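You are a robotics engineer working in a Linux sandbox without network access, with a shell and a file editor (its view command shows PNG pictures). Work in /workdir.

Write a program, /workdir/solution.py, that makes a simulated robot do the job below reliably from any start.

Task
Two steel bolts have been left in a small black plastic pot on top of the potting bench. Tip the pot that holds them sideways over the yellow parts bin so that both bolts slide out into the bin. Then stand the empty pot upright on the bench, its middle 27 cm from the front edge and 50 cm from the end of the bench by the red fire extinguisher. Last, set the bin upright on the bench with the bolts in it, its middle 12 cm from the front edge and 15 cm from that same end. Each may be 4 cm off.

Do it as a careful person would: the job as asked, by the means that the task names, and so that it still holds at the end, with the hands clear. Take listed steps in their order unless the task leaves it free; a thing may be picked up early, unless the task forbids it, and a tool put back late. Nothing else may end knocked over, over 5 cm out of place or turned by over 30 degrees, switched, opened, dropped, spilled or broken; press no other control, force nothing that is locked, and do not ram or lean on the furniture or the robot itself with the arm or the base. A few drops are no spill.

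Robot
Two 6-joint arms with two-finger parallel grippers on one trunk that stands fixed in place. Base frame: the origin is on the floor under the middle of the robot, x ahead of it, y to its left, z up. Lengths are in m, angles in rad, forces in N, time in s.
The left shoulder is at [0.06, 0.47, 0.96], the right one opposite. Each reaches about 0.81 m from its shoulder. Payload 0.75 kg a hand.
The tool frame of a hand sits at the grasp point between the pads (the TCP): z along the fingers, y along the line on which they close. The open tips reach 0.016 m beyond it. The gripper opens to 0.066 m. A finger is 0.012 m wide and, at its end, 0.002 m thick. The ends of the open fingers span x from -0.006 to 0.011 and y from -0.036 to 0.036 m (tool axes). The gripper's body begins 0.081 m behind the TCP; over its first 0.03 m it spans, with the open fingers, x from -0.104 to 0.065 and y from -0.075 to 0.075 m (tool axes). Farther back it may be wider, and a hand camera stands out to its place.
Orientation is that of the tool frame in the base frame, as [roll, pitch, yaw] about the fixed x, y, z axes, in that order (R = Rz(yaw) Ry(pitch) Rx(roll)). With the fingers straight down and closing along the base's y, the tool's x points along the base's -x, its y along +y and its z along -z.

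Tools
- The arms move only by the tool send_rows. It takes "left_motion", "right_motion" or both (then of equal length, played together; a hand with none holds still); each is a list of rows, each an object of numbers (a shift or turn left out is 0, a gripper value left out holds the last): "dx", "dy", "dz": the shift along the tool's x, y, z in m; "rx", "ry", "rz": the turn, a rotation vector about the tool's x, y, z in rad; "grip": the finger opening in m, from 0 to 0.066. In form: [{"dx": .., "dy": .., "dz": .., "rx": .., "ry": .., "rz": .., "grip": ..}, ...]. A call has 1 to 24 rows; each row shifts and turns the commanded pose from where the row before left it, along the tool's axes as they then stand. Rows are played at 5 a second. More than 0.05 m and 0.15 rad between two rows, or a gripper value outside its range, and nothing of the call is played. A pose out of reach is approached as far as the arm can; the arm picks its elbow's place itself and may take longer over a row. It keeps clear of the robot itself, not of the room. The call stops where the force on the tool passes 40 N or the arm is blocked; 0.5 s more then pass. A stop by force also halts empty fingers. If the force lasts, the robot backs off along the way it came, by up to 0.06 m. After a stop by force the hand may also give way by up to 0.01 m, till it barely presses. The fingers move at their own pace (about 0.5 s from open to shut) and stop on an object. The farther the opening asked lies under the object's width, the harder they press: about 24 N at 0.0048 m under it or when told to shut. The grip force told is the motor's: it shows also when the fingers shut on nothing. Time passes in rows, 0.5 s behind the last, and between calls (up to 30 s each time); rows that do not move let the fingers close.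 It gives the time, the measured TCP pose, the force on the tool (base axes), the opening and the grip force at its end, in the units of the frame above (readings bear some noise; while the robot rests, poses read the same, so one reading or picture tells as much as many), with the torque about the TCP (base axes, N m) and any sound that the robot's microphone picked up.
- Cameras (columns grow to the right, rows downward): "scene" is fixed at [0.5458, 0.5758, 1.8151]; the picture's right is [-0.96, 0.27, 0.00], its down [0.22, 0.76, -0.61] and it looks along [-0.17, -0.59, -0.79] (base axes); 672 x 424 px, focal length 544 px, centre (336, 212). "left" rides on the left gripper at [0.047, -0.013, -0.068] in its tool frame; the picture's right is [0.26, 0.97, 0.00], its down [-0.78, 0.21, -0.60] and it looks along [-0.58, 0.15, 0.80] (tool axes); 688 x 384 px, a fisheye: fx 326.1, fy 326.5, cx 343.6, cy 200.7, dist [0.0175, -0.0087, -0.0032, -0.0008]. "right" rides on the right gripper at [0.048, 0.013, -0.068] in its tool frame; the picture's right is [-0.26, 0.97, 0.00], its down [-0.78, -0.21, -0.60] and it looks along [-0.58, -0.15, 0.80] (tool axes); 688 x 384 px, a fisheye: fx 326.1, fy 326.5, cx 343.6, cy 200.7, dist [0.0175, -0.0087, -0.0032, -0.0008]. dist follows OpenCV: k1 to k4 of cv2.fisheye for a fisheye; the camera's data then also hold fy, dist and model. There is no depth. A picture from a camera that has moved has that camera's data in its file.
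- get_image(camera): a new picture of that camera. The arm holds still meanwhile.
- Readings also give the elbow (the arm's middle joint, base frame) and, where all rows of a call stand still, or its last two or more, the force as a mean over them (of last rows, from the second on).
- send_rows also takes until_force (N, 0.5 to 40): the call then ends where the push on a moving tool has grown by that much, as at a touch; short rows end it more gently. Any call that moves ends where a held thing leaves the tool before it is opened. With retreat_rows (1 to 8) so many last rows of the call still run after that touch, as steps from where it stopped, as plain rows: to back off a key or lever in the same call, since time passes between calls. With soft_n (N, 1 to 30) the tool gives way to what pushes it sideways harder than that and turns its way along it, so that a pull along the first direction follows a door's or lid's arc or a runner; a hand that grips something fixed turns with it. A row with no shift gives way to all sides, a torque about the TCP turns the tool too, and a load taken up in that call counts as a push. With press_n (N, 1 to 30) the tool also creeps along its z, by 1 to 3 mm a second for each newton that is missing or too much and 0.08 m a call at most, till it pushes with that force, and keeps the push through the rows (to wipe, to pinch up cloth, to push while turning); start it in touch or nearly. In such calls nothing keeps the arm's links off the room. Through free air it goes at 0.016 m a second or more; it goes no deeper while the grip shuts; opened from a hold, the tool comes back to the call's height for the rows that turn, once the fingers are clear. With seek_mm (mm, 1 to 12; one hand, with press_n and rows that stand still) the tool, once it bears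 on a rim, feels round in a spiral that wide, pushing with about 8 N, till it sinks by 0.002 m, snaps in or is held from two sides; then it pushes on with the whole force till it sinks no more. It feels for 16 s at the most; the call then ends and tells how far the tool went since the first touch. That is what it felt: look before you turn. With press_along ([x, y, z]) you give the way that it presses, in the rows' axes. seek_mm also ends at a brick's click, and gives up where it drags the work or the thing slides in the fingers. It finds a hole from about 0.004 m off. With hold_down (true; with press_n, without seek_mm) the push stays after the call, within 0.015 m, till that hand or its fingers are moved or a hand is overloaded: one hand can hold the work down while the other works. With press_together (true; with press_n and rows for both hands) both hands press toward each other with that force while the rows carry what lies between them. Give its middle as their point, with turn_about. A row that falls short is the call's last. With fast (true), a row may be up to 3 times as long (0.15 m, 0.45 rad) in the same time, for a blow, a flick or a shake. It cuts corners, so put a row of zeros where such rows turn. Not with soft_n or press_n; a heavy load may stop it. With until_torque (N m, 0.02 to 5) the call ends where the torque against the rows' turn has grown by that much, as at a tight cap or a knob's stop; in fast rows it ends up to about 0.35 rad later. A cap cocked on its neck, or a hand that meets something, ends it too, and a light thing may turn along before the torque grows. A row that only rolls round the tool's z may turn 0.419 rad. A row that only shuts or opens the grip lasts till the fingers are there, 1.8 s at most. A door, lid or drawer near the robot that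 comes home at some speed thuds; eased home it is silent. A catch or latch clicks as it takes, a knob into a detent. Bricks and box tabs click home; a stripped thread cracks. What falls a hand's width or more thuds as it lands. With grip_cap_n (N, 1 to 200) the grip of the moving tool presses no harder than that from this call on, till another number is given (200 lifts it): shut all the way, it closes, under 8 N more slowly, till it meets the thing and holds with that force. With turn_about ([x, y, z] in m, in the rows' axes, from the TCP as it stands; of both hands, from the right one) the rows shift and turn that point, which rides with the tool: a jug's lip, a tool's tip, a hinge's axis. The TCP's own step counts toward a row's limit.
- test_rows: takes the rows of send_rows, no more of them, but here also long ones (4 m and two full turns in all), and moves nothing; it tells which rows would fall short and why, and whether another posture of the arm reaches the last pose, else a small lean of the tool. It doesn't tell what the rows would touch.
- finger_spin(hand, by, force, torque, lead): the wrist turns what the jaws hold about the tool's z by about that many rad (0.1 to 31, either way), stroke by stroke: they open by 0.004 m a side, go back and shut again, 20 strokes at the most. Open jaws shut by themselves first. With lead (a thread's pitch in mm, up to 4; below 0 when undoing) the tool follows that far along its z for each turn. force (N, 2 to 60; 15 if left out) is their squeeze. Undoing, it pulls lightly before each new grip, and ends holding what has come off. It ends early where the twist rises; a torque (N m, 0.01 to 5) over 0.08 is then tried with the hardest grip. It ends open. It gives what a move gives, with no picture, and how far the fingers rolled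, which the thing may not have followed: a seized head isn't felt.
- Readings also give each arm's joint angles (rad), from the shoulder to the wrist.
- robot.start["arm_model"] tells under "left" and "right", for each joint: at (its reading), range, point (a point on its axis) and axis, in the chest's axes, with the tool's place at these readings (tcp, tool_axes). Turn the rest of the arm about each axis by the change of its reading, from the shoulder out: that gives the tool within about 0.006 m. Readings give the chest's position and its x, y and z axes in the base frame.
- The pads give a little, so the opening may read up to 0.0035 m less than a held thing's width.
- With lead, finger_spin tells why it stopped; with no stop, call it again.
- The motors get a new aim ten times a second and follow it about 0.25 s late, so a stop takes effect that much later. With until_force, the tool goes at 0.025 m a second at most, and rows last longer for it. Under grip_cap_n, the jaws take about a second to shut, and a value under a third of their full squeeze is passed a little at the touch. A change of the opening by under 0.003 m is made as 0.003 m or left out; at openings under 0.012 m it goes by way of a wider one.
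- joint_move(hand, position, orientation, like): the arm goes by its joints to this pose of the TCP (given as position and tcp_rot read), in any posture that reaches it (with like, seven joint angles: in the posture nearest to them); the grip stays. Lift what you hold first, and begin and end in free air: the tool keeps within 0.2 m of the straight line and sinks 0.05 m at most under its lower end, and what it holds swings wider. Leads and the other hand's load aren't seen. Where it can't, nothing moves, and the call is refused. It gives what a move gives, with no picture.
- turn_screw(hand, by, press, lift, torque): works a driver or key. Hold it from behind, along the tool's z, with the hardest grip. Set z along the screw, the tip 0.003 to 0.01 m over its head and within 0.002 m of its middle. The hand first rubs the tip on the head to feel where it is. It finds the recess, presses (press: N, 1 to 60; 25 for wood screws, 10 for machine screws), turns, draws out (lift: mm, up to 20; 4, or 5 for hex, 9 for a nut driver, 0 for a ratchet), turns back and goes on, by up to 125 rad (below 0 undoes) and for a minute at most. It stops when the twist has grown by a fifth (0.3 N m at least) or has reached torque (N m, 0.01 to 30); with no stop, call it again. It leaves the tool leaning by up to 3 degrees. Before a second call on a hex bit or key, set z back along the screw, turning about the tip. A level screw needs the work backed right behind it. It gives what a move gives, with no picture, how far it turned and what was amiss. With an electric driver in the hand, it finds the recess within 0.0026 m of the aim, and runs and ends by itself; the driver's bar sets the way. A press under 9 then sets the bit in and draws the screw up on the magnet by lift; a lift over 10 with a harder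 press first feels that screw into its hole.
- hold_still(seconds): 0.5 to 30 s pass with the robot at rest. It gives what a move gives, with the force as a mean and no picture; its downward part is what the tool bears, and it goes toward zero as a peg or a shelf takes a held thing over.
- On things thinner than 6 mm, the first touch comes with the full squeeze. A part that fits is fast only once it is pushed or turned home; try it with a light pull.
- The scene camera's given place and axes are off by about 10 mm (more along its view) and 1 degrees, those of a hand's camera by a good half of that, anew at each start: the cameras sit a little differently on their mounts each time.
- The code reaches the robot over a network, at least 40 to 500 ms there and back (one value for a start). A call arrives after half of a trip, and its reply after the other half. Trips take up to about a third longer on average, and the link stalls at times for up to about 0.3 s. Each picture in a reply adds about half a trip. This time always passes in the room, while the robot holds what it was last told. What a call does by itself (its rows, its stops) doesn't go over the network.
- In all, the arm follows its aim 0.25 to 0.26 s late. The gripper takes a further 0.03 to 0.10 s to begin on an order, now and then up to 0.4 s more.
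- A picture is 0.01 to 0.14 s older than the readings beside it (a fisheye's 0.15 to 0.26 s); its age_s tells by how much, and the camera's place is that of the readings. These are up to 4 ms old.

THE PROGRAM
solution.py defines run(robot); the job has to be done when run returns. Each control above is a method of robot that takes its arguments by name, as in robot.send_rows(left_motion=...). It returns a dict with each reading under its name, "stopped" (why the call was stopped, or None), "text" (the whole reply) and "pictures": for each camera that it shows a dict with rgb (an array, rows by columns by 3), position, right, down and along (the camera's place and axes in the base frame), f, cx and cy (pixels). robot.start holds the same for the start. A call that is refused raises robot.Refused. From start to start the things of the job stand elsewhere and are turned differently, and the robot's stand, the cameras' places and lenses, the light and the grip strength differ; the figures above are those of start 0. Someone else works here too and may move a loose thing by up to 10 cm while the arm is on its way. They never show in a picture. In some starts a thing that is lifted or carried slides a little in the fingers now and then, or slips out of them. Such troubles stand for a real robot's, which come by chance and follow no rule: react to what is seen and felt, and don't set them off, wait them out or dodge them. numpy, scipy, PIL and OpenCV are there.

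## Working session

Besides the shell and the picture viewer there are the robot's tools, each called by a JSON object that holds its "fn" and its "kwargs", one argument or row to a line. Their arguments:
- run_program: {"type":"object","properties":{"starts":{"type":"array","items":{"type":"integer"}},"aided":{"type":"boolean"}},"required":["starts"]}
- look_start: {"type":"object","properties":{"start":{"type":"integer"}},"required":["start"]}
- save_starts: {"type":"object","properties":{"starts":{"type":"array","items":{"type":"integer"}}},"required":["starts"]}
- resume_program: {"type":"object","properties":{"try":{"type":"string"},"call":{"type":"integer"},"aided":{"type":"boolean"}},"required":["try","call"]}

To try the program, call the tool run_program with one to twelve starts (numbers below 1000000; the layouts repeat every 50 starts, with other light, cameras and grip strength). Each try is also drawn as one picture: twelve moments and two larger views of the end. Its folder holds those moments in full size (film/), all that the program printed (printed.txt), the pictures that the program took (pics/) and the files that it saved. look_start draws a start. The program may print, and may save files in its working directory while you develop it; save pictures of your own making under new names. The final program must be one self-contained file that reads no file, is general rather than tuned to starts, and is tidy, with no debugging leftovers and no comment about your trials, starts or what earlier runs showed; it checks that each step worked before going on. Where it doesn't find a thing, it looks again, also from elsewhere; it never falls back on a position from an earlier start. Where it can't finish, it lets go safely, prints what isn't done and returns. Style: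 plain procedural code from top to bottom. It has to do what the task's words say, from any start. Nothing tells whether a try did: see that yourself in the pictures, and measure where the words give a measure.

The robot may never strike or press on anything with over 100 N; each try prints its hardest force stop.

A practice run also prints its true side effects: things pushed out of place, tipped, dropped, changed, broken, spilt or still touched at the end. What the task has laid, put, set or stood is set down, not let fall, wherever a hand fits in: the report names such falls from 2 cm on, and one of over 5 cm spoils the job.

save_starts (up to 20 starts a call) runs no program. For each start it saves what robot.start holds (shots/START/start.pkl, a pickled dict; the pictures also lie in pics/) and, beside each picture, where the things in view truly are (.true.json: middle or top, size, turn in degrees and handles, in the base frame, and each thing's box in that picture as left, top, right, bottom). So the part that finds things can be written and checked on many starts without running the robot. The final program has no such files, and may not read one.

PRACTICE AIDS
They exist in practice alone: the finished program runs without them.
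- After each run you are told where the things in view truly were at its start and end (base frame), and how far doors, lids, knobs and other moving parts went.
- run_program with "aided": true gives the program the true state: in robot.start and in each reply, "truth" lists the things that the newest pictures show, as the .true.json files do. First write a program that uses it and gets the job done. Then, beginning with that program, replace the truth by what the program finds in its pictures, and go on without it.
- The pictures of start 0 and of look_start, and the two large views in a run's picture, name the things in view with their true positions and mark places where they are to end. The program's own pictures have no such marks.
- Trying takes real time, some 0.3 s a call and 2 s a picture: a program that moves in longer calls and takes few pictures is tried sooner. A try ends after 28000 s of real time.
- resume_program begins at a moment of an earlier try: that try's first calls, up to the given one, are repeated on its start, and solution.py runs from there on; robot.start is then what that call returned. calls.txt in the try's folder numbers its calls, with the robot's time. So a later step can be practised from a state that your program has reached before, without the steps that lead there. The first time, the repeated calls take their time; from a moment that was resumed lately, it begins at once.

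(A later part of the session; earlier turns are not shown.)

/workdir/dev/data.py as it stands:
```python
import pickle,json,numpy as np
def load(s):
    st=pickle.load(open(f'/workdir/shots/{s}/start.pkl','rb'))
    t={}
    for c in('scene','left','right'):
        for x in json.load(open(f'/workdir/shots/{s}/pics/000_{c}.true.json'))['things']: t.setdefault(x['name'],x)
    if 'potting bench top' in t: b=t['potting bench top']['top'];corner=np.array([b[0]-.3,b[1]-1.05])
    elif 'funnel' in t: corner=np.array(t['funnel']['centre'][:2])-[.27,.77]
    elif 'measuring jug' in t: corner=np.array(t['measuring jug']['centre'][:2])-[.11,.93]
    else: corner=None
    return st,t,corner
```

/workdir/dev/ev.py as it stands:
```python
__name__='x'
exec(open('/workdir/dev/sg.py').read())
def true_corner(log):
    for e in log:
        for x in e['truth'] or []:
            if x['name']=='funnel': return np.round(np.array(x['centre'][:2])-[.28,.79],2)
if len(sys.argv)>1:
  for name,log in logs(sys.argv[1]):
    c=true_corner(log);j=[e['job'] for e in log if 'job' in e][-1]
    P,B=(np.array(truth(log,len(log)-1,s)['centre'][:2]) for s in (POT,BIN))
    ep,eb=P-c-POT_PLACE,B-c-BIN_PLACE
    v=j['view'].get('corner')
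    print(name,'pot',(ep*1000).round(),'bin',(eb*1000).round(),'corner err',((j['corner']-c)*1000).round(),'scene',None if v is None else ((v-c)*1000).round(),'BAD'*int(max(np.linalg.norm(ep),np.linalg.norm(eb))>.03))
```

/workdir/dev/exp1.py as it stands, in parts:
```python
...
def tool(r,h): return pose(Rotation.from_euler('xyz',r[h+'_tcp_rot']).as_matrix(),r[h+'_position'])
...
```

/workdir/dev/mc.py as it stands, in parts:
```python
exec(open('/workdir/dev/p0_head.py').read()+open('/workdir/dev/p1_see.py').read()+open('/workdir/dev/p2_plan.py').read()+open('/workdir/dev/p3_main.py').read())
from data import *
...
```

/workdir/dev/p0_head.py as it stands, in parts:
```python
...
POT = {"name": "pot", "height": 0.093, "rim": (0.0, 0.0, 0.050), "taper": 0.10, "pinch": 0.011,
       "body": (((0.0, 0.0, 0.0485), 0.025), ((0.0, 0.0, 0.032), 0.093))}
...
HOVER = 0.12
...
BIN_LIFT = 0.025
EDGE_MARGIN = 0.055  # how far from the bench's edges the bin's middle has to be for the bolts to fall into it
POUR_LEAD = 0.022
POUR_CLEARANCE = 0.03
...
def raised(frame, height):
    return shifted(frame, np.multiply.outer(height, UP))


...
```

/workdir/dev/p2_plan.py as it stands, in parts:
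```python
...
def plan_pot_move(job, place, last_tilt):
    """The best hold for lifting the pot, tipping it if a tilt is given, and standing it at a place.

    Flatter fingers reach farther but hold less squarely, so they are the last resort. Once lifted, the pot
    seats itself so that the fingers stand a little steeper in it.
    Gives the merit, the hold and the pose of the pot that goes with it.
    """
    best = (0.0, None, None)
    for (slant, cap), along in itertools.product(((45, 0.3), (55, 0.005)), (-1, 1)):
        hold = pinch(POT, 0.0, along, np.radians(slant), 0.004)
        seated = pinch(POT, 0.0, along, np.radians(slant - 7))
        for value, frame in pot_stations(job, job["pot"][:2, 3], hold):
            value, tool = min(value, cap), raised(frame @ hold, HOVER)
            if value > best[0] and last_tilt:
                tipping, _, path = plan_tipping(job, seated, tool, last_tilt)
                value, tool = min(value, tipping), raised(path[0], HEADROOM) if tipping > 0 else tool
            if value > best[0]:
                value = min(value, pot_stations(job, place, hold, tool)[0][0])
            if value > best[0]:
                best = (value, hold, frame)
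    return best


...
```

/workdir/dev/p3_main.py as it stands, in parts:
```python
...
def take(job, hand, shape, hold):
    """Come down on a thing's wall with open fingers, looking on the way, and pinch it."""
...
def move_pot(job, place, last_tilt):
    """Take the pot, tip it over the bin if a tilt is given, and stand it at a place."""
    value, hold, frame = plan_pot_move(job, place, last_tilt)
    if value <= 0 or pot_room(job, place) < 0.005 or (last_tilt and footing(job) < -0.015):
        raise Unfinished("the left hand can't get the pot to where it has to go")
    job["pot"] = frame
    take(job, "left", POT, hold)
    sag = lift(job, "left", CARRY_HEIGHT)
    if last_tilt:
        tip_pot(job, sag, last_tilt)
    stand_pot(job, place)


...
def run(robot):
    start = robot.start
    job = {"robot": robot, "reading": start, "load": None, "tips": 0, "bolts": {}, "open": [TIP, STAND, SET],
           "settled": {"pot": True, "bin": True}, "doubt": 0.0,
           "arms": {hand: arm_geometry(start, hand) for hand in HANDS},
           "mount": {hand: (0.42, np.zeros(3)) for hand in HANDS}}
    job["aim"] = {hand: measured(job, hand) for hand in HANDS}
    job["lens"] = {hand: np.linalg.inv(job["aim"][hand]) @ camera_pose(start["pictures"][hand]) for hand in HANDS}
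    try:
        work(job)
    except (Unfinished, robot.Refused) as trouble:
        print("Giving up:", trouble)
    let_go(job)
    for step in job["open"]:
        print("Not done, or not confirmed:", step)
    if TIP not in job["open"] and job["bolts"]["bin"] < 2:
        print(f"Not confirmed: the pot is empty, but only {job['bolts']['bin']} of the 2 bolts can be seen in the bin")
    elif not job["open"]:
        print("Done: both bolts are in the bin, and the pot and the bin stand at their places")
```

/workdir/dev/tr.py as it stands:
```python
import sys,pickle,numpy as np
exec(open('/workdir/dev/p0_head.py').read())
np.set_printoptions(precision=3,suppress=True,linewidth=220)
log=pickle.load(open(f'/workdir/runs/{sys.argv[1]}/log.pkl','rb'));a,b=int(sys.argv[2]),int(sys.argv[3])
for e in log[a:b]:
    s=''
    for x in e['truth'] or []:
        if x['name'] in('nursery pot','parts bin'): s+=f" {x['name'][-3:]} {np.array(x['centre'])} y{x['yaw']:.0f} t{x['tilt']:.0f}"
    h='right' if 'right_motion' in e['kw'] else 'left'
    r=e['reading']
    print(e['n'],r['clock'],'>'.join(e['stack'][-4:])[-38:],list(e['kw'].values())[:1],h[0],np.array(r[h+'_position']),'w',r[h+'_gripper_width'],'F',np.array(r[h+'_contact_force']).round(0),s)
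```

```bash
cd /workdir/dev; python ev.py '024*'; python pd.py '024*'; python tr.py 024_start1045 18 34 | cut -c1-200;  python tr.py 024_start1045 48 56 | cut -c1-200; python tr.py 024_start1036 20 28 | cut -c1-200; python tr.py 024_start1036 47 53 | cut -c1-200
```

```text
024_start1034 pot [-6. -5.] bin [-7. -1.] corner err [-0. -2.] scene [27. -8.] 
024_start1035 pot [  2. -10.] bin [-2. -2.] corner err [-4. -2.] scene [ 18. -23.] 
024_start1036 pot [ 5. -7.] bin [-5. 12.] corner err [-0.  0.] scene [19. -7.] 
024_start1037 pot [ 10. -13.] bin [3. 3.] corner err [  3. -17.] scene [ -4. -12.] 
024_start1038 pot [ 2. -1.] bin [3. 2.] corner err [ 2. -6.] scene [ 5. 17.] 
024_start1039 pot [0. 4.] bin [-5. 10.] corner err [-9.  7.] scene [94.  5.] 
024_start1040 pot [ 3. -5.] bin [-12.   4.] corner err [-10.   1.] scene [8. 7.] 
024_start1041 pot [2. 6.] bin [-1. 13.] corner err [-7.  3.] scene [15. 16.] 
024_start1042 pot [-7. -6.] bin [-11.   3.] corner err [-4.  2.] scene [  8. -14.] 
024_start1043 pot [-7. -8.] bin [ 6. -2.] corner err [4. 4.] scene [ 8. -9.] 
024_start1044 pot [-2. -3.] bin [ 8. -1.] corner err [-1. -5.] scene [-18.   0.] 
024_start1045 pot [-0. -8.] bin [5. 3.] corner err [ 2. -6.] scene [11. -3.] 
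024 1034 a-1 dz  4 lean  4 depth 10 r48 fwd  3 F  7 w10.5>7.8 t0>0>6 yaw+15 held d9 rot[-1. -9. -2.] s0.31
024 1035 a-1 dz-10 lean -3 depth 11 r4 fwd-46 F  7 w12.3>8.4 t0>7>9 yaw+8 held d16 rot[ -1. -10.  -2.] s0.54
024 1036 a-1 dz -2 lean  2 depth 10 r43 fwd-21 F  5 w 9.3>0.0 t0>2>0 yaw+5 
024 1036 a-1 dz -0 lean  2 depth 12 r48 fwd  5 F  6 w 9.2>0.0 t0>4>0 yaw+6 
024 1036 a-1 dz -2 lean  3 depth 13 r47 fwd  6 F  7 w13.7>9.2 t0>4>4 yaw+12 held d22 rot[-2.  3. -2.] s0.48
024 1037 a+1 dz -1 lean  5 depth 10 r0 fwd 49 F  9 w12.5>6.2 t0>3>15 yaw-18 held d6 rot[ -2. -11.  -3.] s0.60
024 1038 a-1 dz -9 lean -2 depth 11 r10 fwd-46 F  7 w 9.5>9.2 t0>5>3 yaw-1 held d15 rot[-0. -5. -1.] s0.50
024 1039 a-1 dz -5 lean -3 depth 12 r44 fwd  4 F  6 w12.0>8.3 t0>5>7 yaw-1 held d15 rot[-2. -9. -0.] s0.52
024 1040 a+1 dz  3 lean  5 depth 11 r48 fwd  6 F  7 w11.2>6.5 t0>2>10 yaw+4 held d8 rot[ 2. -7.  2.] s0.71
024 1041 a-1 dz  0 lean  2 depth 11 r40 fwd-27 F  7 w 9.9>8.8 t0>1>0 yaw-0 held d11 rot[-0. -1. -0.] s0.50
024 1042 a+1 dz -5 lean  1 depth 11 r47 fwd  5 F  6 w 8.9>6.9 t0>6>6 yaw+12 held d12 rot[ 0. -5.  0.] s0.67
024 1043 a-1 dz  3 lean  0 depth 11 r49 fwd  5 F  6 w 8.4>7.6 t0>2>1 yaw-2 held d7 rot[ 1. -6. -2.] s0.46
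024 1044 a-1 dz -5 lean -1 depth 12 r45 fwd  3 F  6 w12.9>8.0 t0>4>9 yaw+5 held d12 rot[  2. -13.   0.] s0.54
024 1045 a+1 dz -2 lean -1 depth 13 r46 fwd  2 F  3 w 8.6>7.5 t0>5>3 yaw+4 held d15 rot[ 1. -6.  2.] s0.56
024 1045 a+1 dz -2 lean -2 depth 12 r45 fwd  2 F  6 w 7.5>0.0 t0>4>0 yaw+4 
024 1045 a-1 dz -7 lean  1 depth 10 r46 fwd  5 F  6 w13.3>8.6 t0>4>9 yaw+12 held d11 rot[-1. -9. -2.] s0.54
18 44.4 do_step>move_pot>take>follow [2] l [0.418 0.107 0.987] w 0.066 F [ 0. -2.  6.]  pot [0.462 0.119 0.926] y0 t0 bin [ 0.484 -0.134  0.917] y-102 t0
19 44.4 take>sight>snap>snap ['left'] l [0.418 0.107 0.987] w 0.066 F [ 0. -2.  6.]  pot [0.462 0.119 0.926] y0 t0 bin [ 0.484 -0.134  0.917] y-102 t0
20 46.0 do_step>move_pot>take>follow [2] l [0.42  0.11  0.963] w 0.066 F [ 2. -1.  6.]  pot [0.462 0.119 0.926] y0 t0 bin [ 0.484 -0.134  0.917] y-102 t0
21 46.9 move_pot>take>home_in>follow [1] l [0.42  0.11  0.958] w 0.066 F [-5.  3.  3.]  pot [0.462 0.119 0.926] y0 t0 bin [ 0.484 -0.134  0.917] y-102 t0
22 48.1 move_pot>take>set_grip>follow [1] l [0.421 0.111 0.958] w 0.0086 F [-8.  7.  4.]  pot [0.456 0.12  0.929] y4 t5 bin [ 0.484 -0.134  0.917] y-102 t0
23 50.2 do_step>move_pot>lift>follow [7] l [0.423 0.107 1.056] w 0.0075 F [  2.  -1. -10.]  pot [0.456 0.117 1.022] y5 t3 bin [ 0.484 -0.134  0.917] y-102 t0
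24 51.1 move_pot>lift>home_in>follow [1] l [0.421 0.109 1.063] w 0.0075 F [  0.  -2. -10.]  pot [0.455 0.12  1.03 ] y5 t3 bin [ 0.484 -0.134  0.917] y-102 t0
25 51.1 tip_pot>check_hold>snap>snap ['left'] l [0.421 0.109 1.063] w 0.0075 F [  0.  -2. -10.]  pot [0.455 0.12  1.03 ] y5 t3 bin [ 0.484 -0.134  0.917] y-102 t0
26 51.1 tip_pot>check_bin_stays>snap>snap ['scene'] l [0.421 0.109 1.063] w 0.0075 F [  0.  -2. -10.]  pot [0.455 0.12  1.03 ] y5 t3 bin [ 0.484 -0.134  0.917] y-102 t0
27 54.8 do_step>move_pot>tip_pot>follow [10] l [ 0.44  -0.052  1.128] w 0.0 F [  9. -10.   5.]  pot [ 0.393 -0.018  0.926] y27 t0 bin [ 0.482 -0.136  0.917] y-100 t0
28 56.7 let_go>release>set_grip>follow [1] l [ 0.44  -0.052  1.128] w 0.04 F [-3.  2. -3.]  pot [ 0.393 -0.018  0.926] y27 t0 bin [ 0.482 -0.136  0.917] y-100 t0
29 58.5 work>let_go>release>follow [5] l [ 0.435 -0.047  1.205] w 0.04 F [-19.  18. -14.]  pot [ 0.393 -0.018  0.926] y27 t0 bin [ 0.482 -0.136  0.917] y-100 t0
30 63.1 let_go>park>travel>follow [20] l [0.304 0.473 1.16 ] w 0.066 F [10. -1.  8.]  pot [ 0.393 -0.018  0.926] y27 t0 bin [ 0.482 -0.136  0.917] y-100 t0
31 63.1 take_stock>overview>snap>snap ['scene'] l [0.304 0.473 1.16 ] w 0.066 F [10. -1.  8.]  pot [ 0.393 -0.018  0.926] y27 t0 bin [ 0.482 -0.136  0.917] y-100 t0
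32 69.5 look_down>call_up>travel>follow [24] l [0.445 0.049 1.108] w 0.066 F [-12.  18.  -8.]  pot [ 0.393 -0.018  0.926] y27 t0 bin [ 0.482 -0.136  0.917] y-100 t0
33 70.7 look_down>call_up>travel>follow [3] l [ 0.415 -0.021  1.093] w 0.066 F [-10.  22.  -7.]  pot [ 0.393 -0.018  0.926] y27 t0 bin [ 0.482 -0.136  0.917] y-100 t0
48 104.2 move_pot>take>home_in>follow [1] l [ 0.349 -0.016  0.978] w 0.066 F [-7.  6. -4.]  pot [ 0.393 -0.018  0.926] y27 t0 bin [ 0.443 -0.186  0.917] y-102 t0
49 104.2 take>sight>snap>snap ['left'] l [ 0.349 -0.016  0.978] w 0.066 F [-7.  6. -4.]  pot [ 0.393 -0.018  0.926] y27 t0 bin [ 0.443 -0.186  0.917] y-102 t0
50 105.6 do_step>move_pot>take>follow [2] l [ 0.353 -0.016  0.968] w 0.066 F [ 1. -2.  5.]  pot [ 0.393 -0.018  0.926] y27 t0 bin [ 0.443 -0.186  0.917] y-102 t0
51 106.5 move_pot>take>home_in>follow [1] l [ 0.352 -0.015  0.961] w 0.066 F [ 3. -2.  6.]  pot [ 0.393 -0.018  0.926] y27 t0 bin [ 0.443 -0.186  0.917] y-102 t0
52 107.7 move_pot>take>set_grip>follow [1] l [ 0.353 -0.015  0.961] w 0.0075 F [-2.  2.  5.]  pot [ 0.388 -0.014  0.929] y31 t4 bin [ 0.443 -0.186  0.917] y-102 t0
53 110.3 do_step>move_pot>lift>follow [7] l [ 0.353 -0.015  1.054] w 0.0 F [-1.  0.  0.]  pot [ 0.335 -0.033  0.926] y16 t0 bin [ 0.443 -0.186  0.917] y-102 t0
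54 111.4 let_go>release>set_grip>follow [1] l [ 0.353 -0.015  1.054] w 0.04 F [-1.  1.  0.]  pot [ 0.335 -0.033  0.926] y16 t0 bin [ 0.443 -0.186  0.917] y-102 t0
55 113.0 work>let_go>release>follow [5] l [ 0.352 -0.014  1.121] w 0.04 F [-7. 10. -9.]  pot [ 0.335 -0.033  0.926] y16 t0 bin [ 0.443 -0.186  0.917] y-102 t0
20 44.1 do_step>move_pot>take>follow [2] l [0.503 0.218 0.985] w 0.066 F [ 4. -1.  7.]  pot [0.462 0.198 0.926] y0 t0 bin [ 0.437 -0.054  0.917] y-125 t0
21 45.0 move_pot>take>home_in>follow [1] l [0.503 0.219 0.98 ] w 0.066 F [ 4. -1.  5.]  pot [0.462 0.198 0.926] y0 t0 bin [ 0.437 -0.054  0.917] y-125 t0
22 45.0 take>sight>snap>snap ['left'] l [0.503 0.219 0.98 ] w 0.066 F [ 4. -1.  5.]  pot [0.462 0.198 0.926] y0 t0 bin [ 0.437 -0.054  0.917] y-125 t0
23 46.8 do_step>move_pot>take>follow [2] l [0.504 0.218 0.959] w 0.066 F [ 4. -1.  5.]  pot [0.462 0.198 0.926] y0 t0 bin [ 0.437 -0.054  0.917] y-125 t0
24 48.1 move_pot>take>set_grip>follow [1] l [0.505 0.218 0.959] w 0.0093 F [ 4. -2.  7.]  pot [0.465 0.202 0.928] y-5 t2 bin [ 0.437 -0.054  0.917] y-125 t0
25 50.5 do_step>move_pot>lift>follow [7] l [0.505 0.217 1.046] w 0.0 F [ 7. -3.  4.]  pot [0.487 0.208 0.926] y5 t0 bin [ 0.437 -0.054  0.917] y-125 t0
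26 52.4 let_go>release>set_grip>follow [1] l [0.505 0.217 1.046] w 0.04 F [ 3. -2.  2.]  pot [0.487 0.208 0.926] y5 t0 bin [ 0.437 -0.054  0.917] y-125 t0
27 54.1 work>let_go>release>follow [5] l [0.506 0.218 1.104] w 0.04 F [ -4.   2. -10.]  pot [0.487 0.208 0.926] y5 t0 bin [ 0.437 -0.054  0.917] y-125 t0
47 95.3 take>sight>snap>snap ['left'] l [0.527 0.23  0.982] w 0.066 F [-16.   4.  -2.]  pot [0.487 0.208 0.926] y5 t0 bin [ 0.437 -0.054  0.917] y-125 t0
48 96.7 do_step>move_pot>take>follow [2] l [0.532 0.229 0.965] w 0.066 F [ 2. -2.  6.]  pot [0.487 0.208 0.926] y5 t0 bin [ 0.437 -0.054  0.917] y-125 t0
49 97.7 move_pot>take>home_in>follow [1] l [0.53  0.229 0.96 ] w 0.066 F [ 4. -1.  6.]  pot [0.487 0.208 0.926] y5 t0 bin [ 0.437 -0.054  0.917] y-125 t0
50 98.9 move_pot>take>set_grip>follow [1] l [0.53  0.229 0.959] w 0.0092 F [ 1. -1.  6.]  pot [0.49  0.212 0.928] y-1 t4 bin [ 0.437 -0.054  0.917] y-125 t0
51 101.6 do_step>move_pot>lift>follow [7] l [0.529 0.231 1.047] w 0.0 F [ 5. -2.  4.]  pot [0.502 0.214 0.926] y2 t0 bin [ 0.437 -0.054  0.917] y-125 t0
52 103.5 let_go>release>set_grip>follow [1] l [0.529 0.23  1.048] w 0.04 F [3. 0. 3.]  pot [0.502 0.214 0.926] y2 t0 bin [ 0.437 -0.054  0.917] y-125 t0
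```

View /workdir/runs/024_start1045/film.png

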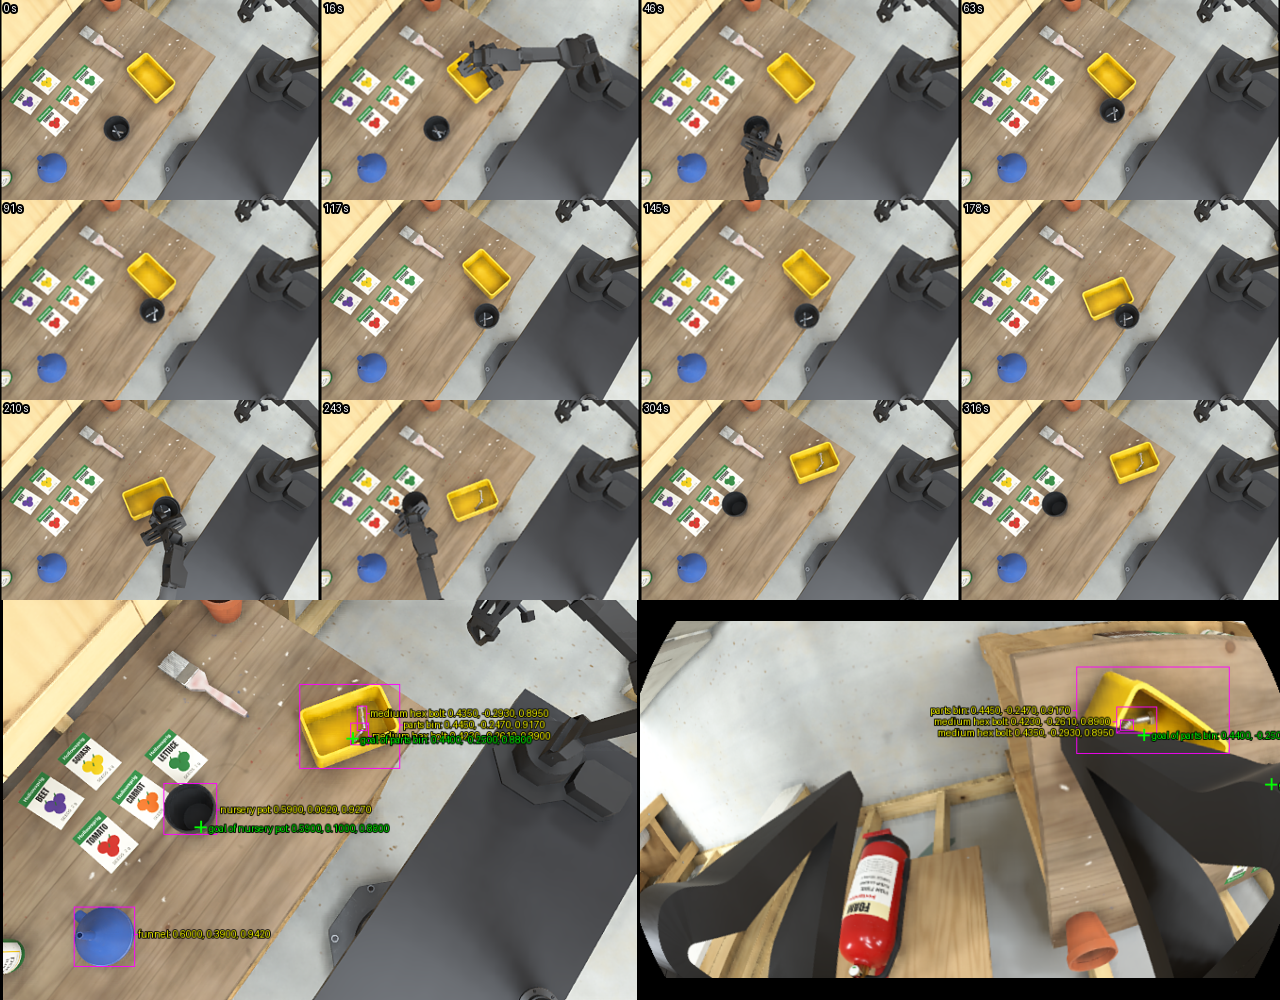

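```bash
cd /workdir/dev; cp -r /workdir/dev /workdir/dev_backup_024 2>/dev/null; python - <<'E'
import re
p='p2_plan.py'; s=open(p).read()
old='''    Flatter fingers reach farther but hold less squarely, so they are the last resort. Once lifted, the pot
    seats itself so that the fingers stand a little steeper in it.
    Gives the merit, the hold and the pose of the pot that goes with it.
'''
new='''    Flatter fingers reach farther but hold less squarely, so they are the last resort. The pot hangs toward the
    pinch, so one close to the bench's edge is second best. Once lifted, the pot seats itself so that the fingers
    stand a little steeper in it. Gives the merit, the hold and the pose of the pot that goes with it.
'''
assert old in s; s=s.replace(old,new)
old='''            value, tool = min(value, cap), raised(frame @ hold, HOVER)
'''
new='''            tool = raised(frame @ hold, HOVER)
            value = min(value, cap, 0.1 if tool[0, 3] < job["corner"][0] + EDGE_MARGIN else cap)
'''
assert old in s; s=s.replace(old,new)
open(p,'w').write(s)
p='p0_head.py'; s=open(p).read()
old='''EDGE_MARGIN = 0.055  # how far from the bench's edges the bin's middle has to be for the bolts to fall into it
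'''
new='''EDGE_MARGIN = 0.055  # how far back from the bench's edges the bin's middle and the pinch on the pot should be
'''
assert old in s; s=s.replace(old,new)
open(p,'w').write(s)
p='p3_main.py'; s=open(p).read()
old='''    job["pot"] = frame
    take(job, "left", POT, hold)
'''
new='''    job["pot"] = frame
    job["settled"]["bin"] = False  # setting the bin comes last, wherever it stands now
    take(job, "left", POT, hold)
'''
assert old in s; s=s.replace(old,new)
old='''"settled": {"pot": True, "bin": True}'''
new='''"settled": {"pot": False, "bin": False}'''
assert old in s; s=s.replace(old,new)
open(p,'w').write(s)
E
sh build.sh dbg.py; cat ol.py; cat mc.py
```

```text
__name__='x'
exec(open('/workdir/dev/mc.py').read())
import time
def two(s):
    st,t,c=load(s)
    if c is None: c=np.array({3:[.33,-.28],6:[.38,-.28],18:[.33,-.28],20:[.28,-.33],25:[.38,-.33],29:[.33,-.28],32:[.28,-.28],48:[.38,-.28]}[s])
    job=dict(arms={h:arm_geometry(st,h) for h in HANDS},corner=c-[.01,.02],view={},tips=0)
    job['pot']=standing(POT,t['nursery pot']['centre'],0.);job['bin']=standing(BIN,t['parts bin']['centre'],np.radians(t['parts bin']['yaw']))
    place=job['corner']+POT_PLACE;t0=time.time()
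    later = plan_bin_move(dict(job, pot=standing(POT, place, 0.0)), "right", job["corner"] + BIN_PLACE)[0]
    return s,plan_pot_move(job,place,np.radians(125))[0],later+.05,5*pot_room(job,place),10*footing(job),time.time()-t0
import multiprocessing as mp
R=[two(s) for s in eval(sys.argv[1])]
for r in R:
    if min(r[1:5])<.16: print(r[0],np.array(r[1:]))
exec(open('/workdir/dev/p0_head.py').read()+open('/workdir/dev/p1_see.py').read()+open('/workdir/dev/p2_plan.py').read()+open('/workdir/dev/p3_main.py').read())
from data import *
import sys
from multiprocessing import Pool
np.set_printoptions(precision=3,suppress=True,linewidth=220)
def nudge(job,name,rng):
    shape=POT if name=='pot' else BIN
    for _ in range(100):
        a=rng.uniform(0,7);d=rng.uniform(.06,.1)*level(np.array(a));f=shifted(job[name],d)
        pts=carried(f,outline(shape['rim'],0.)[0]);o=BIN if shape is POT else POT
        if (pts[:,:2].min(0)-job['corner']).min()>0.0 and pts[:,0].max()-job['corner'][0]<.40 and side_distance(o,job[o['name']],pts).min()>.01:
            job[name]=f;job['hist'].append(f'nudge {name} {f[:2,3]}');return
def move_bin(job,hands,place):
    (value, hold, frame), hand = max(((plan_bin_move(job, hand, place), hand) for hand in hands),key=lambda option: option[0][0])
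    if value<=0: raise Unfinished('bin hold')
    job['bin']=frame;job['hist'].append(f'bin {hand} {value:.2f} {frame[:2,3]}');job['worst']=min(job['worst'],value)
def take_stock(job,h): pass
def take(job,hand,shape,hold): job['hold']=hold
def lift(job,hand,h): return 0
def tip_pot(job,sag,t): job['tips']+=1;job['bolts']['pot']=0
def stand_pot(job,place): job['pot']=standing(POT,place,0.);job['hist'].append('pot')
def one(k):
    rng=np.random.default_rng(k);s=k%50;st,t,c=load(s)
    if c is None: c=np.array({3:[.33,-.28],6:[.38,-.28],18:[.33,-.28],20:[.28,-.33],25:[.38,-.33],29:[.33,-.28],32:[.28,-.28],48:[.38,-.28]}[s])
    job=dict(arms={h:arm_geometry(st,h) for h in HANDS},corner=c-[.01,.02]+rng.normal(0,.006,2),view={},tips=0,doubt=0.,strict=True,settled={'pot':True,'bin':True},bolts={'pot':2,'bin':0},hist=[],worst=1)
    job['aim']={h:pose(turn('y',np.pi),job['arms'][h]['shoulder']+[.24,0,.2]) for h in HANDS}
    job['pot']=standing(POT,t['nursery pot']['centre'],0.);job['bin']=standing(BIN,t['parts bin']['centre'],np.radians(t['parts bin']['yaw']))
    job['hist'].append(f"c {job['corner']} pot {job['pot'][:2,3]} bin {job['bin'][:2,3]} {t['parts bin']['yaw']}")
    when,what=[(0,'pot'),(0,'bin'),(1,'bin'),(1,'pot'),(2,'pot'),(9,'pot')][k//50%6]
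    try:
        for i in range(8):
            if i==when: nudge(job,what,rng)
            left=steps_left(job)
            if not left: return None
            do_step(job,left[0])
        return k,'loop',job['hist']
    except Unfinished as u: return k,str(u),job['hist']
if __name__=='__main__':
  with Pool(2) as p:
    R=[r for r in p.map(one,eval(sys.argv[1]),chunksize=5) if r]
  for r in R: print(r[0],r[1],*r[2],sep=' | ')
  print(len(R),'failed')
```

```bash
cd /workdir/dev; sed -i "s/    job\['bin'\]=frame;job\['hist'\]/    job['settled']['bin']=True;job['bin']=frame;job['hist']/; s/def stand_pot(job,place): job\['pot'\]/def stand_pot(job,place): job['settled']['pot']=True;job['pot']/" mc.py; export OMP_NUM_THREADS=1; python ol.py 'range(0,50)'; time timeout 550 python mc.py 'range(0,150)'
```

```text
3 [0.256 0.05  0.136 1.09  0.215]
6 [0.    0.05  0.094 1.06  0.63 ]
14 [0.175 0.325 0.127 0.58  0.179]
15 [0.068 0.33  0.441 0.91  0.473]
19 [0.175 0.23  0.066 0.7   0.24 ]
22 [ 0.05   0.083 -0.019  1.24   0.361]
24 [ 0.214  0.076 -0.034  1.07   0.363]
25 [0.215 0.264 0.14  0.78  0.441]
30 [0.212 0.346 0.685 0.16  0.501]
31 [0.044 0.346 0.833 0.85  0.65 ]
38 [0.274 0.346 0.754 0.04  0.182]
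45 [0.085 0.346 0.727 1.09  0.633]
0 failed
real	1m29.271s
user	2m53.900s
sys	0m0.189s
```

```bash
cd /workdir/dev; export OMP_NUM_THREADS=1; time timeout 550 python mc.py 'range(150,300)'
```

```text
165 | the left hand can't get the pot to where it has to go | c [ 0.381 -0.396] pot [0.512 0.093] bin [ 0.516 -0.093] 152.0 | pot | nudge pot [0.712 0.028]
1 failed
real	1m31.045s
user	2m57.676s
sys	0m0.130s
```

{"fn": "run_program", "kwargs": {
  "starts": [1045,1046,1047,1048,1050,1051,1053,1056,1080,1088,1093,1084],
  "aided": true
}}

```text
start 1045: the program ran to its end; ended at 174 s after 86 calls; force stops 0; side effects: none; picture: runs/025_start1045/film.png
truly, at the start (base frame, m): nursery pot middle [0.462, 0.119, 0.926], turned 0.0 degrees; parts bin middle [0.484, -0.134, 0.917], turned -102.0 degrees; medium hex bolt middle [0.461, 0.122, 0.893], turned 26.0 degrees; medium hex bolt middle [0.466, 0.127, 0.902], turned -24.0 degrees; potting bench top top [0.63, 0.67, 0.88], turned 0.0 degrees; measuring jug middle [0.44, 0.55, 0.952], turned -90.0 degrees; clay pot middle [0.43, 0.75, 0.927], turned 0.0 degrees; funnel middle [0.6, 0.39, 0.942], turned 0.0 degrees; plant food cap middle [0.72, 0.53, 1.038], turned -90.0 degrees
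truly, at the end (base frame, m): nursery pot middle [0.581, 0.099, 0.927], turned 17.0 degrees; parts bin middle [0.444, -0.253, 0.917], turned -101.0 degrees; medium hex bolt middle [0.421, -0.25, 0.888], turned -56.0 degrees; medium hex bolt middle [0.464, -0.245, 0.89], turned -154.0 degrees; funnel middle [0.6, 0.39, 0.942], turned 0.0 degrees
Done: both bolts are in the bin, and the pot and the bin stand at their places
corner [ 0.321 -0.405] tips 1 bolts {'bin': 2, 'pot': 0}

start 1046: the program ran to its end; ended at 164 s after 92 calls; force stops 0; side effects: none; picture: runs/025_start1046/film.png
truly, at the start (base frame, m): nursery pot middle [0.395, 0.203, 0.926], turned 0.0 degrees; parts bin middle [0.405, -0.015, 0.917], turned -176.0 degrees; medium hex bolt middle [0.394, 0.206, 0.893], turned 26.0 degrees; medium hex bolt middle [0.399, 0.211, 0.902], turned -24.0 degrees; measuring jug middle [0.44, 0.6, 0.952], turned -90.0 degrees; funnel middle [0.6, 0.44, 0.942], turned 0.0 degrees; clay pot middle [0.43, 0.8, 0.927], turned 0.0 degrees; plant food cap middle [0.72, 0.58, 1.038], turned -90.0 degrees
truly, at the end (base frame, m): nursery pot middle [0.588, 0.157, 0.927], turned 12.0 degrees; parts bin middle [0.433, -0.187, 0.917], turned -169.0 degrees; medium hex bolt middle [0.417, -0.219, 0.889], turned 76.0 degrees; medium hex bolt middle [0.409, -0.196, 0.889], turned 60.0 degrees
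Done: both bolts are in the bin, and the pot and the bin stand at their places
corner [ 0.309 -0.338] tips 1 bolts {'bin': 2, 'pot': 0}

start 1047: the program ran to its end; ended at 181 s after 92 calls; force stops 0; side effects: none; picture: runs/025_start1047/film.png
truly, at the start (base frame, m): nursery pot middle [0.401, 0.203, 0.926], turned 0.0 degrees; parts bin middle [0.435, -0.029, 0.917], turned 63.0 degrees; medium hex bolt middle [0.4, 0.206, 0.893], turned 26.0 degrees; medium hex bolt middle [0.405, 0.211, 0.902], turned -24.0 degrees; potting bench top top [0.63, 0.72, 0.88], turned 0.0 degrees; measuring jug middle [0.44, 0.6, 0.952], turned -90.0 degrees; funnel middle [0.6, 0.44, 0.942], turned 0.0 degrees; clay pot middle [0.43, 0.8, 0.927], turned 0.0 degrees; plant food cap middle [0.72, 0.58, 1.038], turned -90.0 degrees
truly, at the end (base frame, m): nursery pot middle [0.603, 0.149, 0.927], turned 7.0 degrees; parts bin middle [0.443, -0.199, 0.917], turned 65.0 degrees; medium hex bolt middle [0.416, -0.196, 0.894], turned -47.0 degrees; medium hex bolt middle [0.399, -0.191, 0.892], turned 65.0 degrees
Done: both bolts are in the bin, and the pot and the bin stand at their places
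corner [ 0.327 -0.348] tips 1 bolts {'bin': 2, 'pot': 0}

start 1048: the program ran to its end; ended at 256 s after 144 calls; force stops 0; side effects: none; picture: runs/025_start1048/film.png
truly, at the start (base frame, m): nursery pot middle [0.512, 0.251, 0.926], turned 0.0 degrees; parts bin middle [0.493, 0.069, 0.917], turned -156.0 degrees; medium hex bolt middle [0.511, 0.254, 0.893], turned 26.0 degrees; medium hex bolt middle [0.516, 0.259, 0.902], turned -24.0 degrees; potting bench top top [0.68, 0.72, 0.88], turned 0.0 degrees; measuring jug middle [0.49, 0.6, 0.952], turned -90.0 degrees; funnel middle [0.65, 0.44, 0.942], turned 0.0 degrees; clay pot middle [0.48, 0.8, 0.927], turned 0.0 degrees
truly, at the end (base frame, m): nursery pot middle [0.64, 0.157, 0.927], turned -20.0 degrees; parts bin middle [0.495, -0.201, 0.917], turned -169.0 degrees; medium hex bolt middle [0.498, -0.162, 0.889], turned 174.0 degrees; medium hex bolt middle [0.498, -0.137, 0.89], turned 9.0 degrees; measuring jug middle [0.49, 0.6, 0.952], turned -90.0 degrees; funnel middle [0.65, 0.44, 0.942], turned 0.0 degrees
  [102 t=183.7] work>do_step>move_bin>follow stopped in row 6 (right hand): the held thing left the tool; the comma
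Setback: stopped in row 6 (right hand): the held thing left the tool; the commanded pose is now the measured one
Done: both bolts are in the bin, and the pot and the bin stand at their places
corner [ 0.369 -0.359] tips 1 bolts {'bin': 2, 'pot': 0}

start 1050: the program ran to its end; ended at 159 s after 88 calls; force stops 0; side effects: none; picture: runs/025_start1050/film.png
truly, at the start (base frame, m): nursery pot middle [0.493, 0.203, 0.926], turned 0.0 degrees; parts bin middle [0.482, -0.075, 0.917], turned 131.0 degrees; medium hex bolt middle [0.492, 0.206, 0.893], turned 26.0 degrees; medium hex bolt middle [0.497, 0.211, 0.902], turned -24.0 degrees; measuring jug middle [0.44, 0.6, 0.952], turned -90.0 degrees; funnel middle [0.6, 0.44, 0.942], turned 0.0 degrees; clay pot middle [0.43, 0.8, 0.927], turned 0.0 degrees
truly, at the end (base frame, m): nursery pot middle [0.582, 0.144, 0.927], turned 8.0 degrees; parts bin middle [0.43, -0.196, 0.917], turned 131.0 degrees; medium hex bolt middle [0.448, -0.193, 0.889], turned 99.0 degrees; medium hex bolt middle [0.377, -0.229, 0.892], turned -22.0 degrees; funnel middle [0.6, 0.44, 0.942], turned 0.0 degrees
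Done: both bolts are in the bin, and the pot and the bin stand at their places
corner [ 0.312 -0.35 ] tips 1 bolts {'bin': 2, 'pot': 0}

start 1051: the program ran to its end; ended at 166 s after 90 calls; force stops 0; side effects: none; picture: runs/025_start1051/film.png
truly, at the start (base frame, m): nursery pot middle [0.462, 0.253, 0.926], turned 0.0 degrees; parts bin middle [0.49, 0.042, 0.917], turned -127.0 degrees; medium hex bolt middle [0.461, 0.256, 0.893], turned 26.0 degrees; medium hex bolt middle [0.466, 0.261, 0.902], turned -24.0 degrees; measuring jug middle [0.44, 0.6, 0.952], turned -90.0 degrees; funnel middle [0.6, 0.44, 0.942], turned 0.0 degrees; clay pot middle [0.43, 0.8, 0.927], turned 0.0 degrees; plant food cap middle [0.72, 0.58, 1.038], turned -90.0 degrees
truly, at the end (base frame, m): nursery pot middle [0.592, 0.154, 0.927], turned -5.0 degrees; parts bin middle [0.44, -0.201, 0.917], turned -122.0 degrees; medium hex bolt middle [0.436, -0.171, 0.892], turned -89.0 degrees; medium hex bolt middle [0.396, -0.191, 0.889], turned -160.0 degrees; funnel middle [0.6, 0.44, 0.942], turned 0.0 degrees
Done: both bolts are in the bin, and the pot and the bin stand at their places
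corner [ 0.326 -0.349] tips 1 bolts {'bin': 2, 'pot': 0}

start 1053: the program ran to its end; ended at 203 s after 118 calls; force stops 0; side effects: none; picture: runs/025_start1053/film.png
truly, at the start (base frame, m): nursery pot middle [0.462, 0.303, 0.926], turned 0.0 degrees; parts bin middle [0.484, 0.119, 0.917], turned 43.0 degrees; medium hex bolt middle [0.461, 0.306, 0.893], turned 26.0 degrees; medium hex bolt middle [0.466, 0.311, 0.902], turned -24.0 degrees; potting bench top top [0.63, 0.77, 0.88], turned 0.0 degrees
truly, at the end (base frame, m): nursery pot middle [0.595, 0.212, 0.927], turned -13.0 degrees; parts bin middle [0.443, -0.154, 0.917], turned 9.0 degrees; medium hex bolt middle [0.418, -0.101, 0.895], turned -135.0 degrees; medium hex bolt middle [0.435, -0.094, 0.892], turned 160.0 degrees
Done: both bolts are in the bin, and the pot and the bin stand at their places
corner [ 0.322 -0.297] tips 1 bolts {'bin': 2, 'pot': 0}

start 1056: the program ran to its end; ended at 219 s after 121 calls; force stops 0; side effects: none; picture: runs/025_start1056/film.png
truly, at the start (base frame, m): nursery pot middle [0.512, 0.312, 0.926], turned 0.0 degrees; parts bin middle [0.531, 0.139, 0.917], turned 35.0 degrees; medium hex bolt middle [0.511, 0.315, 0.893], turned 26.0 degrees; medium hex bolt middle [0.516, 0.32, 0.902], turned -24.0 degrees; potting bench top top [0.68, 0.77, 0.88], turned 0.0 degrees
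truly, at the end (base frame, m): nursery pot middle [0.628, 0.2, 0.927], turned -22.0 degrees; parts bin middle [0.491, -0.134, 0.917], turned 5.0 degrees; medium hex bolt middle [0.492, -0.167, 0.897], turned -27.0 degrees; medium hex bolt middle [0.494, -0.188, 0.89], turned 31.0 degrees; measuring jug middle [0.49, 0.65, 0.952], turned -90.0 degrees; funnel middle [0.65, 0.49, 0.942], turned 0.0 degrees
Done: both bolts are in the bin, and the pot and the bin stand at their places
corner [ 0.365 -0.31 ] tips 1 bolts {'bin': 2, 'pot': 0}

start 1080: the program ran to its end; ended at 153 s after 90 calls; force stops 0; side effects: none; picture: runs/025_start1080/film.png
truly, at the start (base frame, m): nursery pot middle [0.452, 0.203, 0.926], turned 0.0 degrees; parts bin middle [0.441, -0.058, 0.917], turned 171.0 degrees; medium hex bolt middle [0.451, 0.206, 0.893], turned 26.0 degrees; medium hex bolt middle [0.456, 0.211, 0.902], turned -24.0 degrees; potting bench top top [0.68, 0.72, 0.88], turned 0.0 degrees; measuring jug middle [0.49, 0.6, 0.952], turned -90.0 degrees; funnel middle [0.65, 0.44, 0.942], turned 0.0 degrees; clay pot middle [0.48, 0.8, 0.927], turned 0.0 degrees
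truly, at the end (base frame, m): nursery pot middle [0.634, 0.149, 0.927], turned -1.0 degrees; parts bin middle [0.49, -0.207, 0.917], turned 168.0 degrees; medium hex bolt middle [0.465, -0.205, 0.89], turned 72.0 degrees; potting bench top top [0.68, 0.72, 0.88], turned 0.0 degrees; measuring jug middle [0.49, 0.6, 0.952], turned -90.0 degrees; funnel middle [0.65, 0.44, 0.942], turned 0.0 degrees; clay pot middle [0.48, 0.8, 0.927], turned 0.0 degrees
Done: both bolts are in the bin, and the pot and the bin stand at their places
corner [ 0.368 -0.359] tips 1 bolts {'bin': 2, 'pot': 0}

start 1088: the program ran to its end; ended at 193 s after 115 calls; force stops 0; side effects: none; picture: runs/025_start1088/film.png
truly, at the start (base frame, m): nursery pot middle [0.404, 0.153, 0.926], turned 0.0 degrees; parts bin middle [0.379, -0.069, 0.917], turned 20.0 degrees; medium hex bolt middle [0.403, 0.156, 0.893], turned 26.0 degrees; medium hex bolt middle [0.408, 0.161, 0.902], turned -24.0 degrees; measuring jug middle [0.44, 0.55, 0.952], turned -90.0 degrees; clay pot middle [0.43, 0.75, 0.927], turned 0.0 degrees; funnel middle [0.6, 0.39, 0.942], turned 0.0 degrees; plant food cap middle [0.72, 0.53, 1.038], turned -90.0 degrees
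truly, at the end (base frame, m): nursery pot middle [0.596, 0.076, 0.927], turned 20.0 degrees; parts bin middle [0.439, -0.254, 0.917], turned 15.0 degrees; medium hex bolt middle [0.455, -0.313, 0.892], turned -109.0 degrees; medium hex bolt middle [0.436, -0.316, 0.892], turned -96.0 degrees; funnel middle [0.6, 0.39, 0.942], turned 0.0 degrees
Done: both bolts are in the bin, and the pot and the bin stand at their places
corner [ 0.319 -0.41 ] tips 1 bolts {'bin': 2, 'pot': 0}

start 1093: the program ran to its end; ended at 165 s after 86 calls; force stops 0; side effects: none; picture: runs/025_start1093/film.png
truly, at the start (base frame, m): nursery pot middle [0.397, 0.253, 0.926], turned 0.0 degrees; parts bin middle [0.398, -0.024, 0.917], turned -92.0 degrees; medium hex bolt middle [0.396, 0.256, 0.893], turned 26.0 degrees; medium hex bolt middle [0.401, 0.261, 0.902], turned -24.0 degrees
truly, at the end (base frame, m): nursery pot middle [0.588, 0.198, 0.927], turned 19.0 degrees; parts bin middle [0.443, -0.149, 0.917], turned -97.0 degrees; medium hex bolt middle [0.395, -0.104, 0.892], turned -5.0 degrees; medium hex bolt middle [0.437, -0.162, 0.89], turned -58.0 degrees
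Done: both bolts are in the bin, and the pot and the bin stand at their places
corner [ 0.326 -0.297] tips 1 bolts {'bin': 2, 'pot': 0}

start 1084: the program ran to its end; ended at 142 s after 85 calls; force stops 0; side effects: none; picture: runs/025_start1084/film.png
truly, at the start (base frame, m): nursery pot middle [0.367, 0.153, 0.926], turned 0.0 degrees; parts bin middle [0.342, -0.109, 0.917], turned -134.0 degrees; medium hex bolt middle [0.366, 0.156, 0.893], turned 26.0 degrees; medium hex bolt middle [0.371, 0.161, 0.902], turned -24.0 degrees; potting bench top top [0.58, 0.67, 0.88], turned 0.0 degrees; measuring jug middle [0.39, 0.55, 0.952], turned -90.0 degrees; funnel middle [0.55, 0.39, 0.942], turned 0.0 degrees; clay pot middle [0.38, 0.75, 0.927], turned 0.0 degrees; plant food cap middle [0.67, 0.53, 1.038], turned -90.0 degrees; plant food bottle middle [0.67, 0.53, 0.955], turned -90.0 degrees
truly, at the end (base frame, m): nursery pot middle [0.535, 0.083, 0.927], turned 2.0 degrees; parts bin middle [0.38, -0.248, 0.917], turned -134.0 degrees; medium hex bolt middle [0.386, -0.239, 0.892], turned -173.0 degrees; medium hex bolt middle [0.355, -0.198, 0.892], turned 94.0 degrees; funnel middle [0.55, 0.39, 0.942], turned 0.0 degrees
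Done: both bolts are in the bin, and the pot and the bin stand at their places
corner [ 0.269 -0.404] tips 1 bolts {'bin': 2, 'pot': 0}
```

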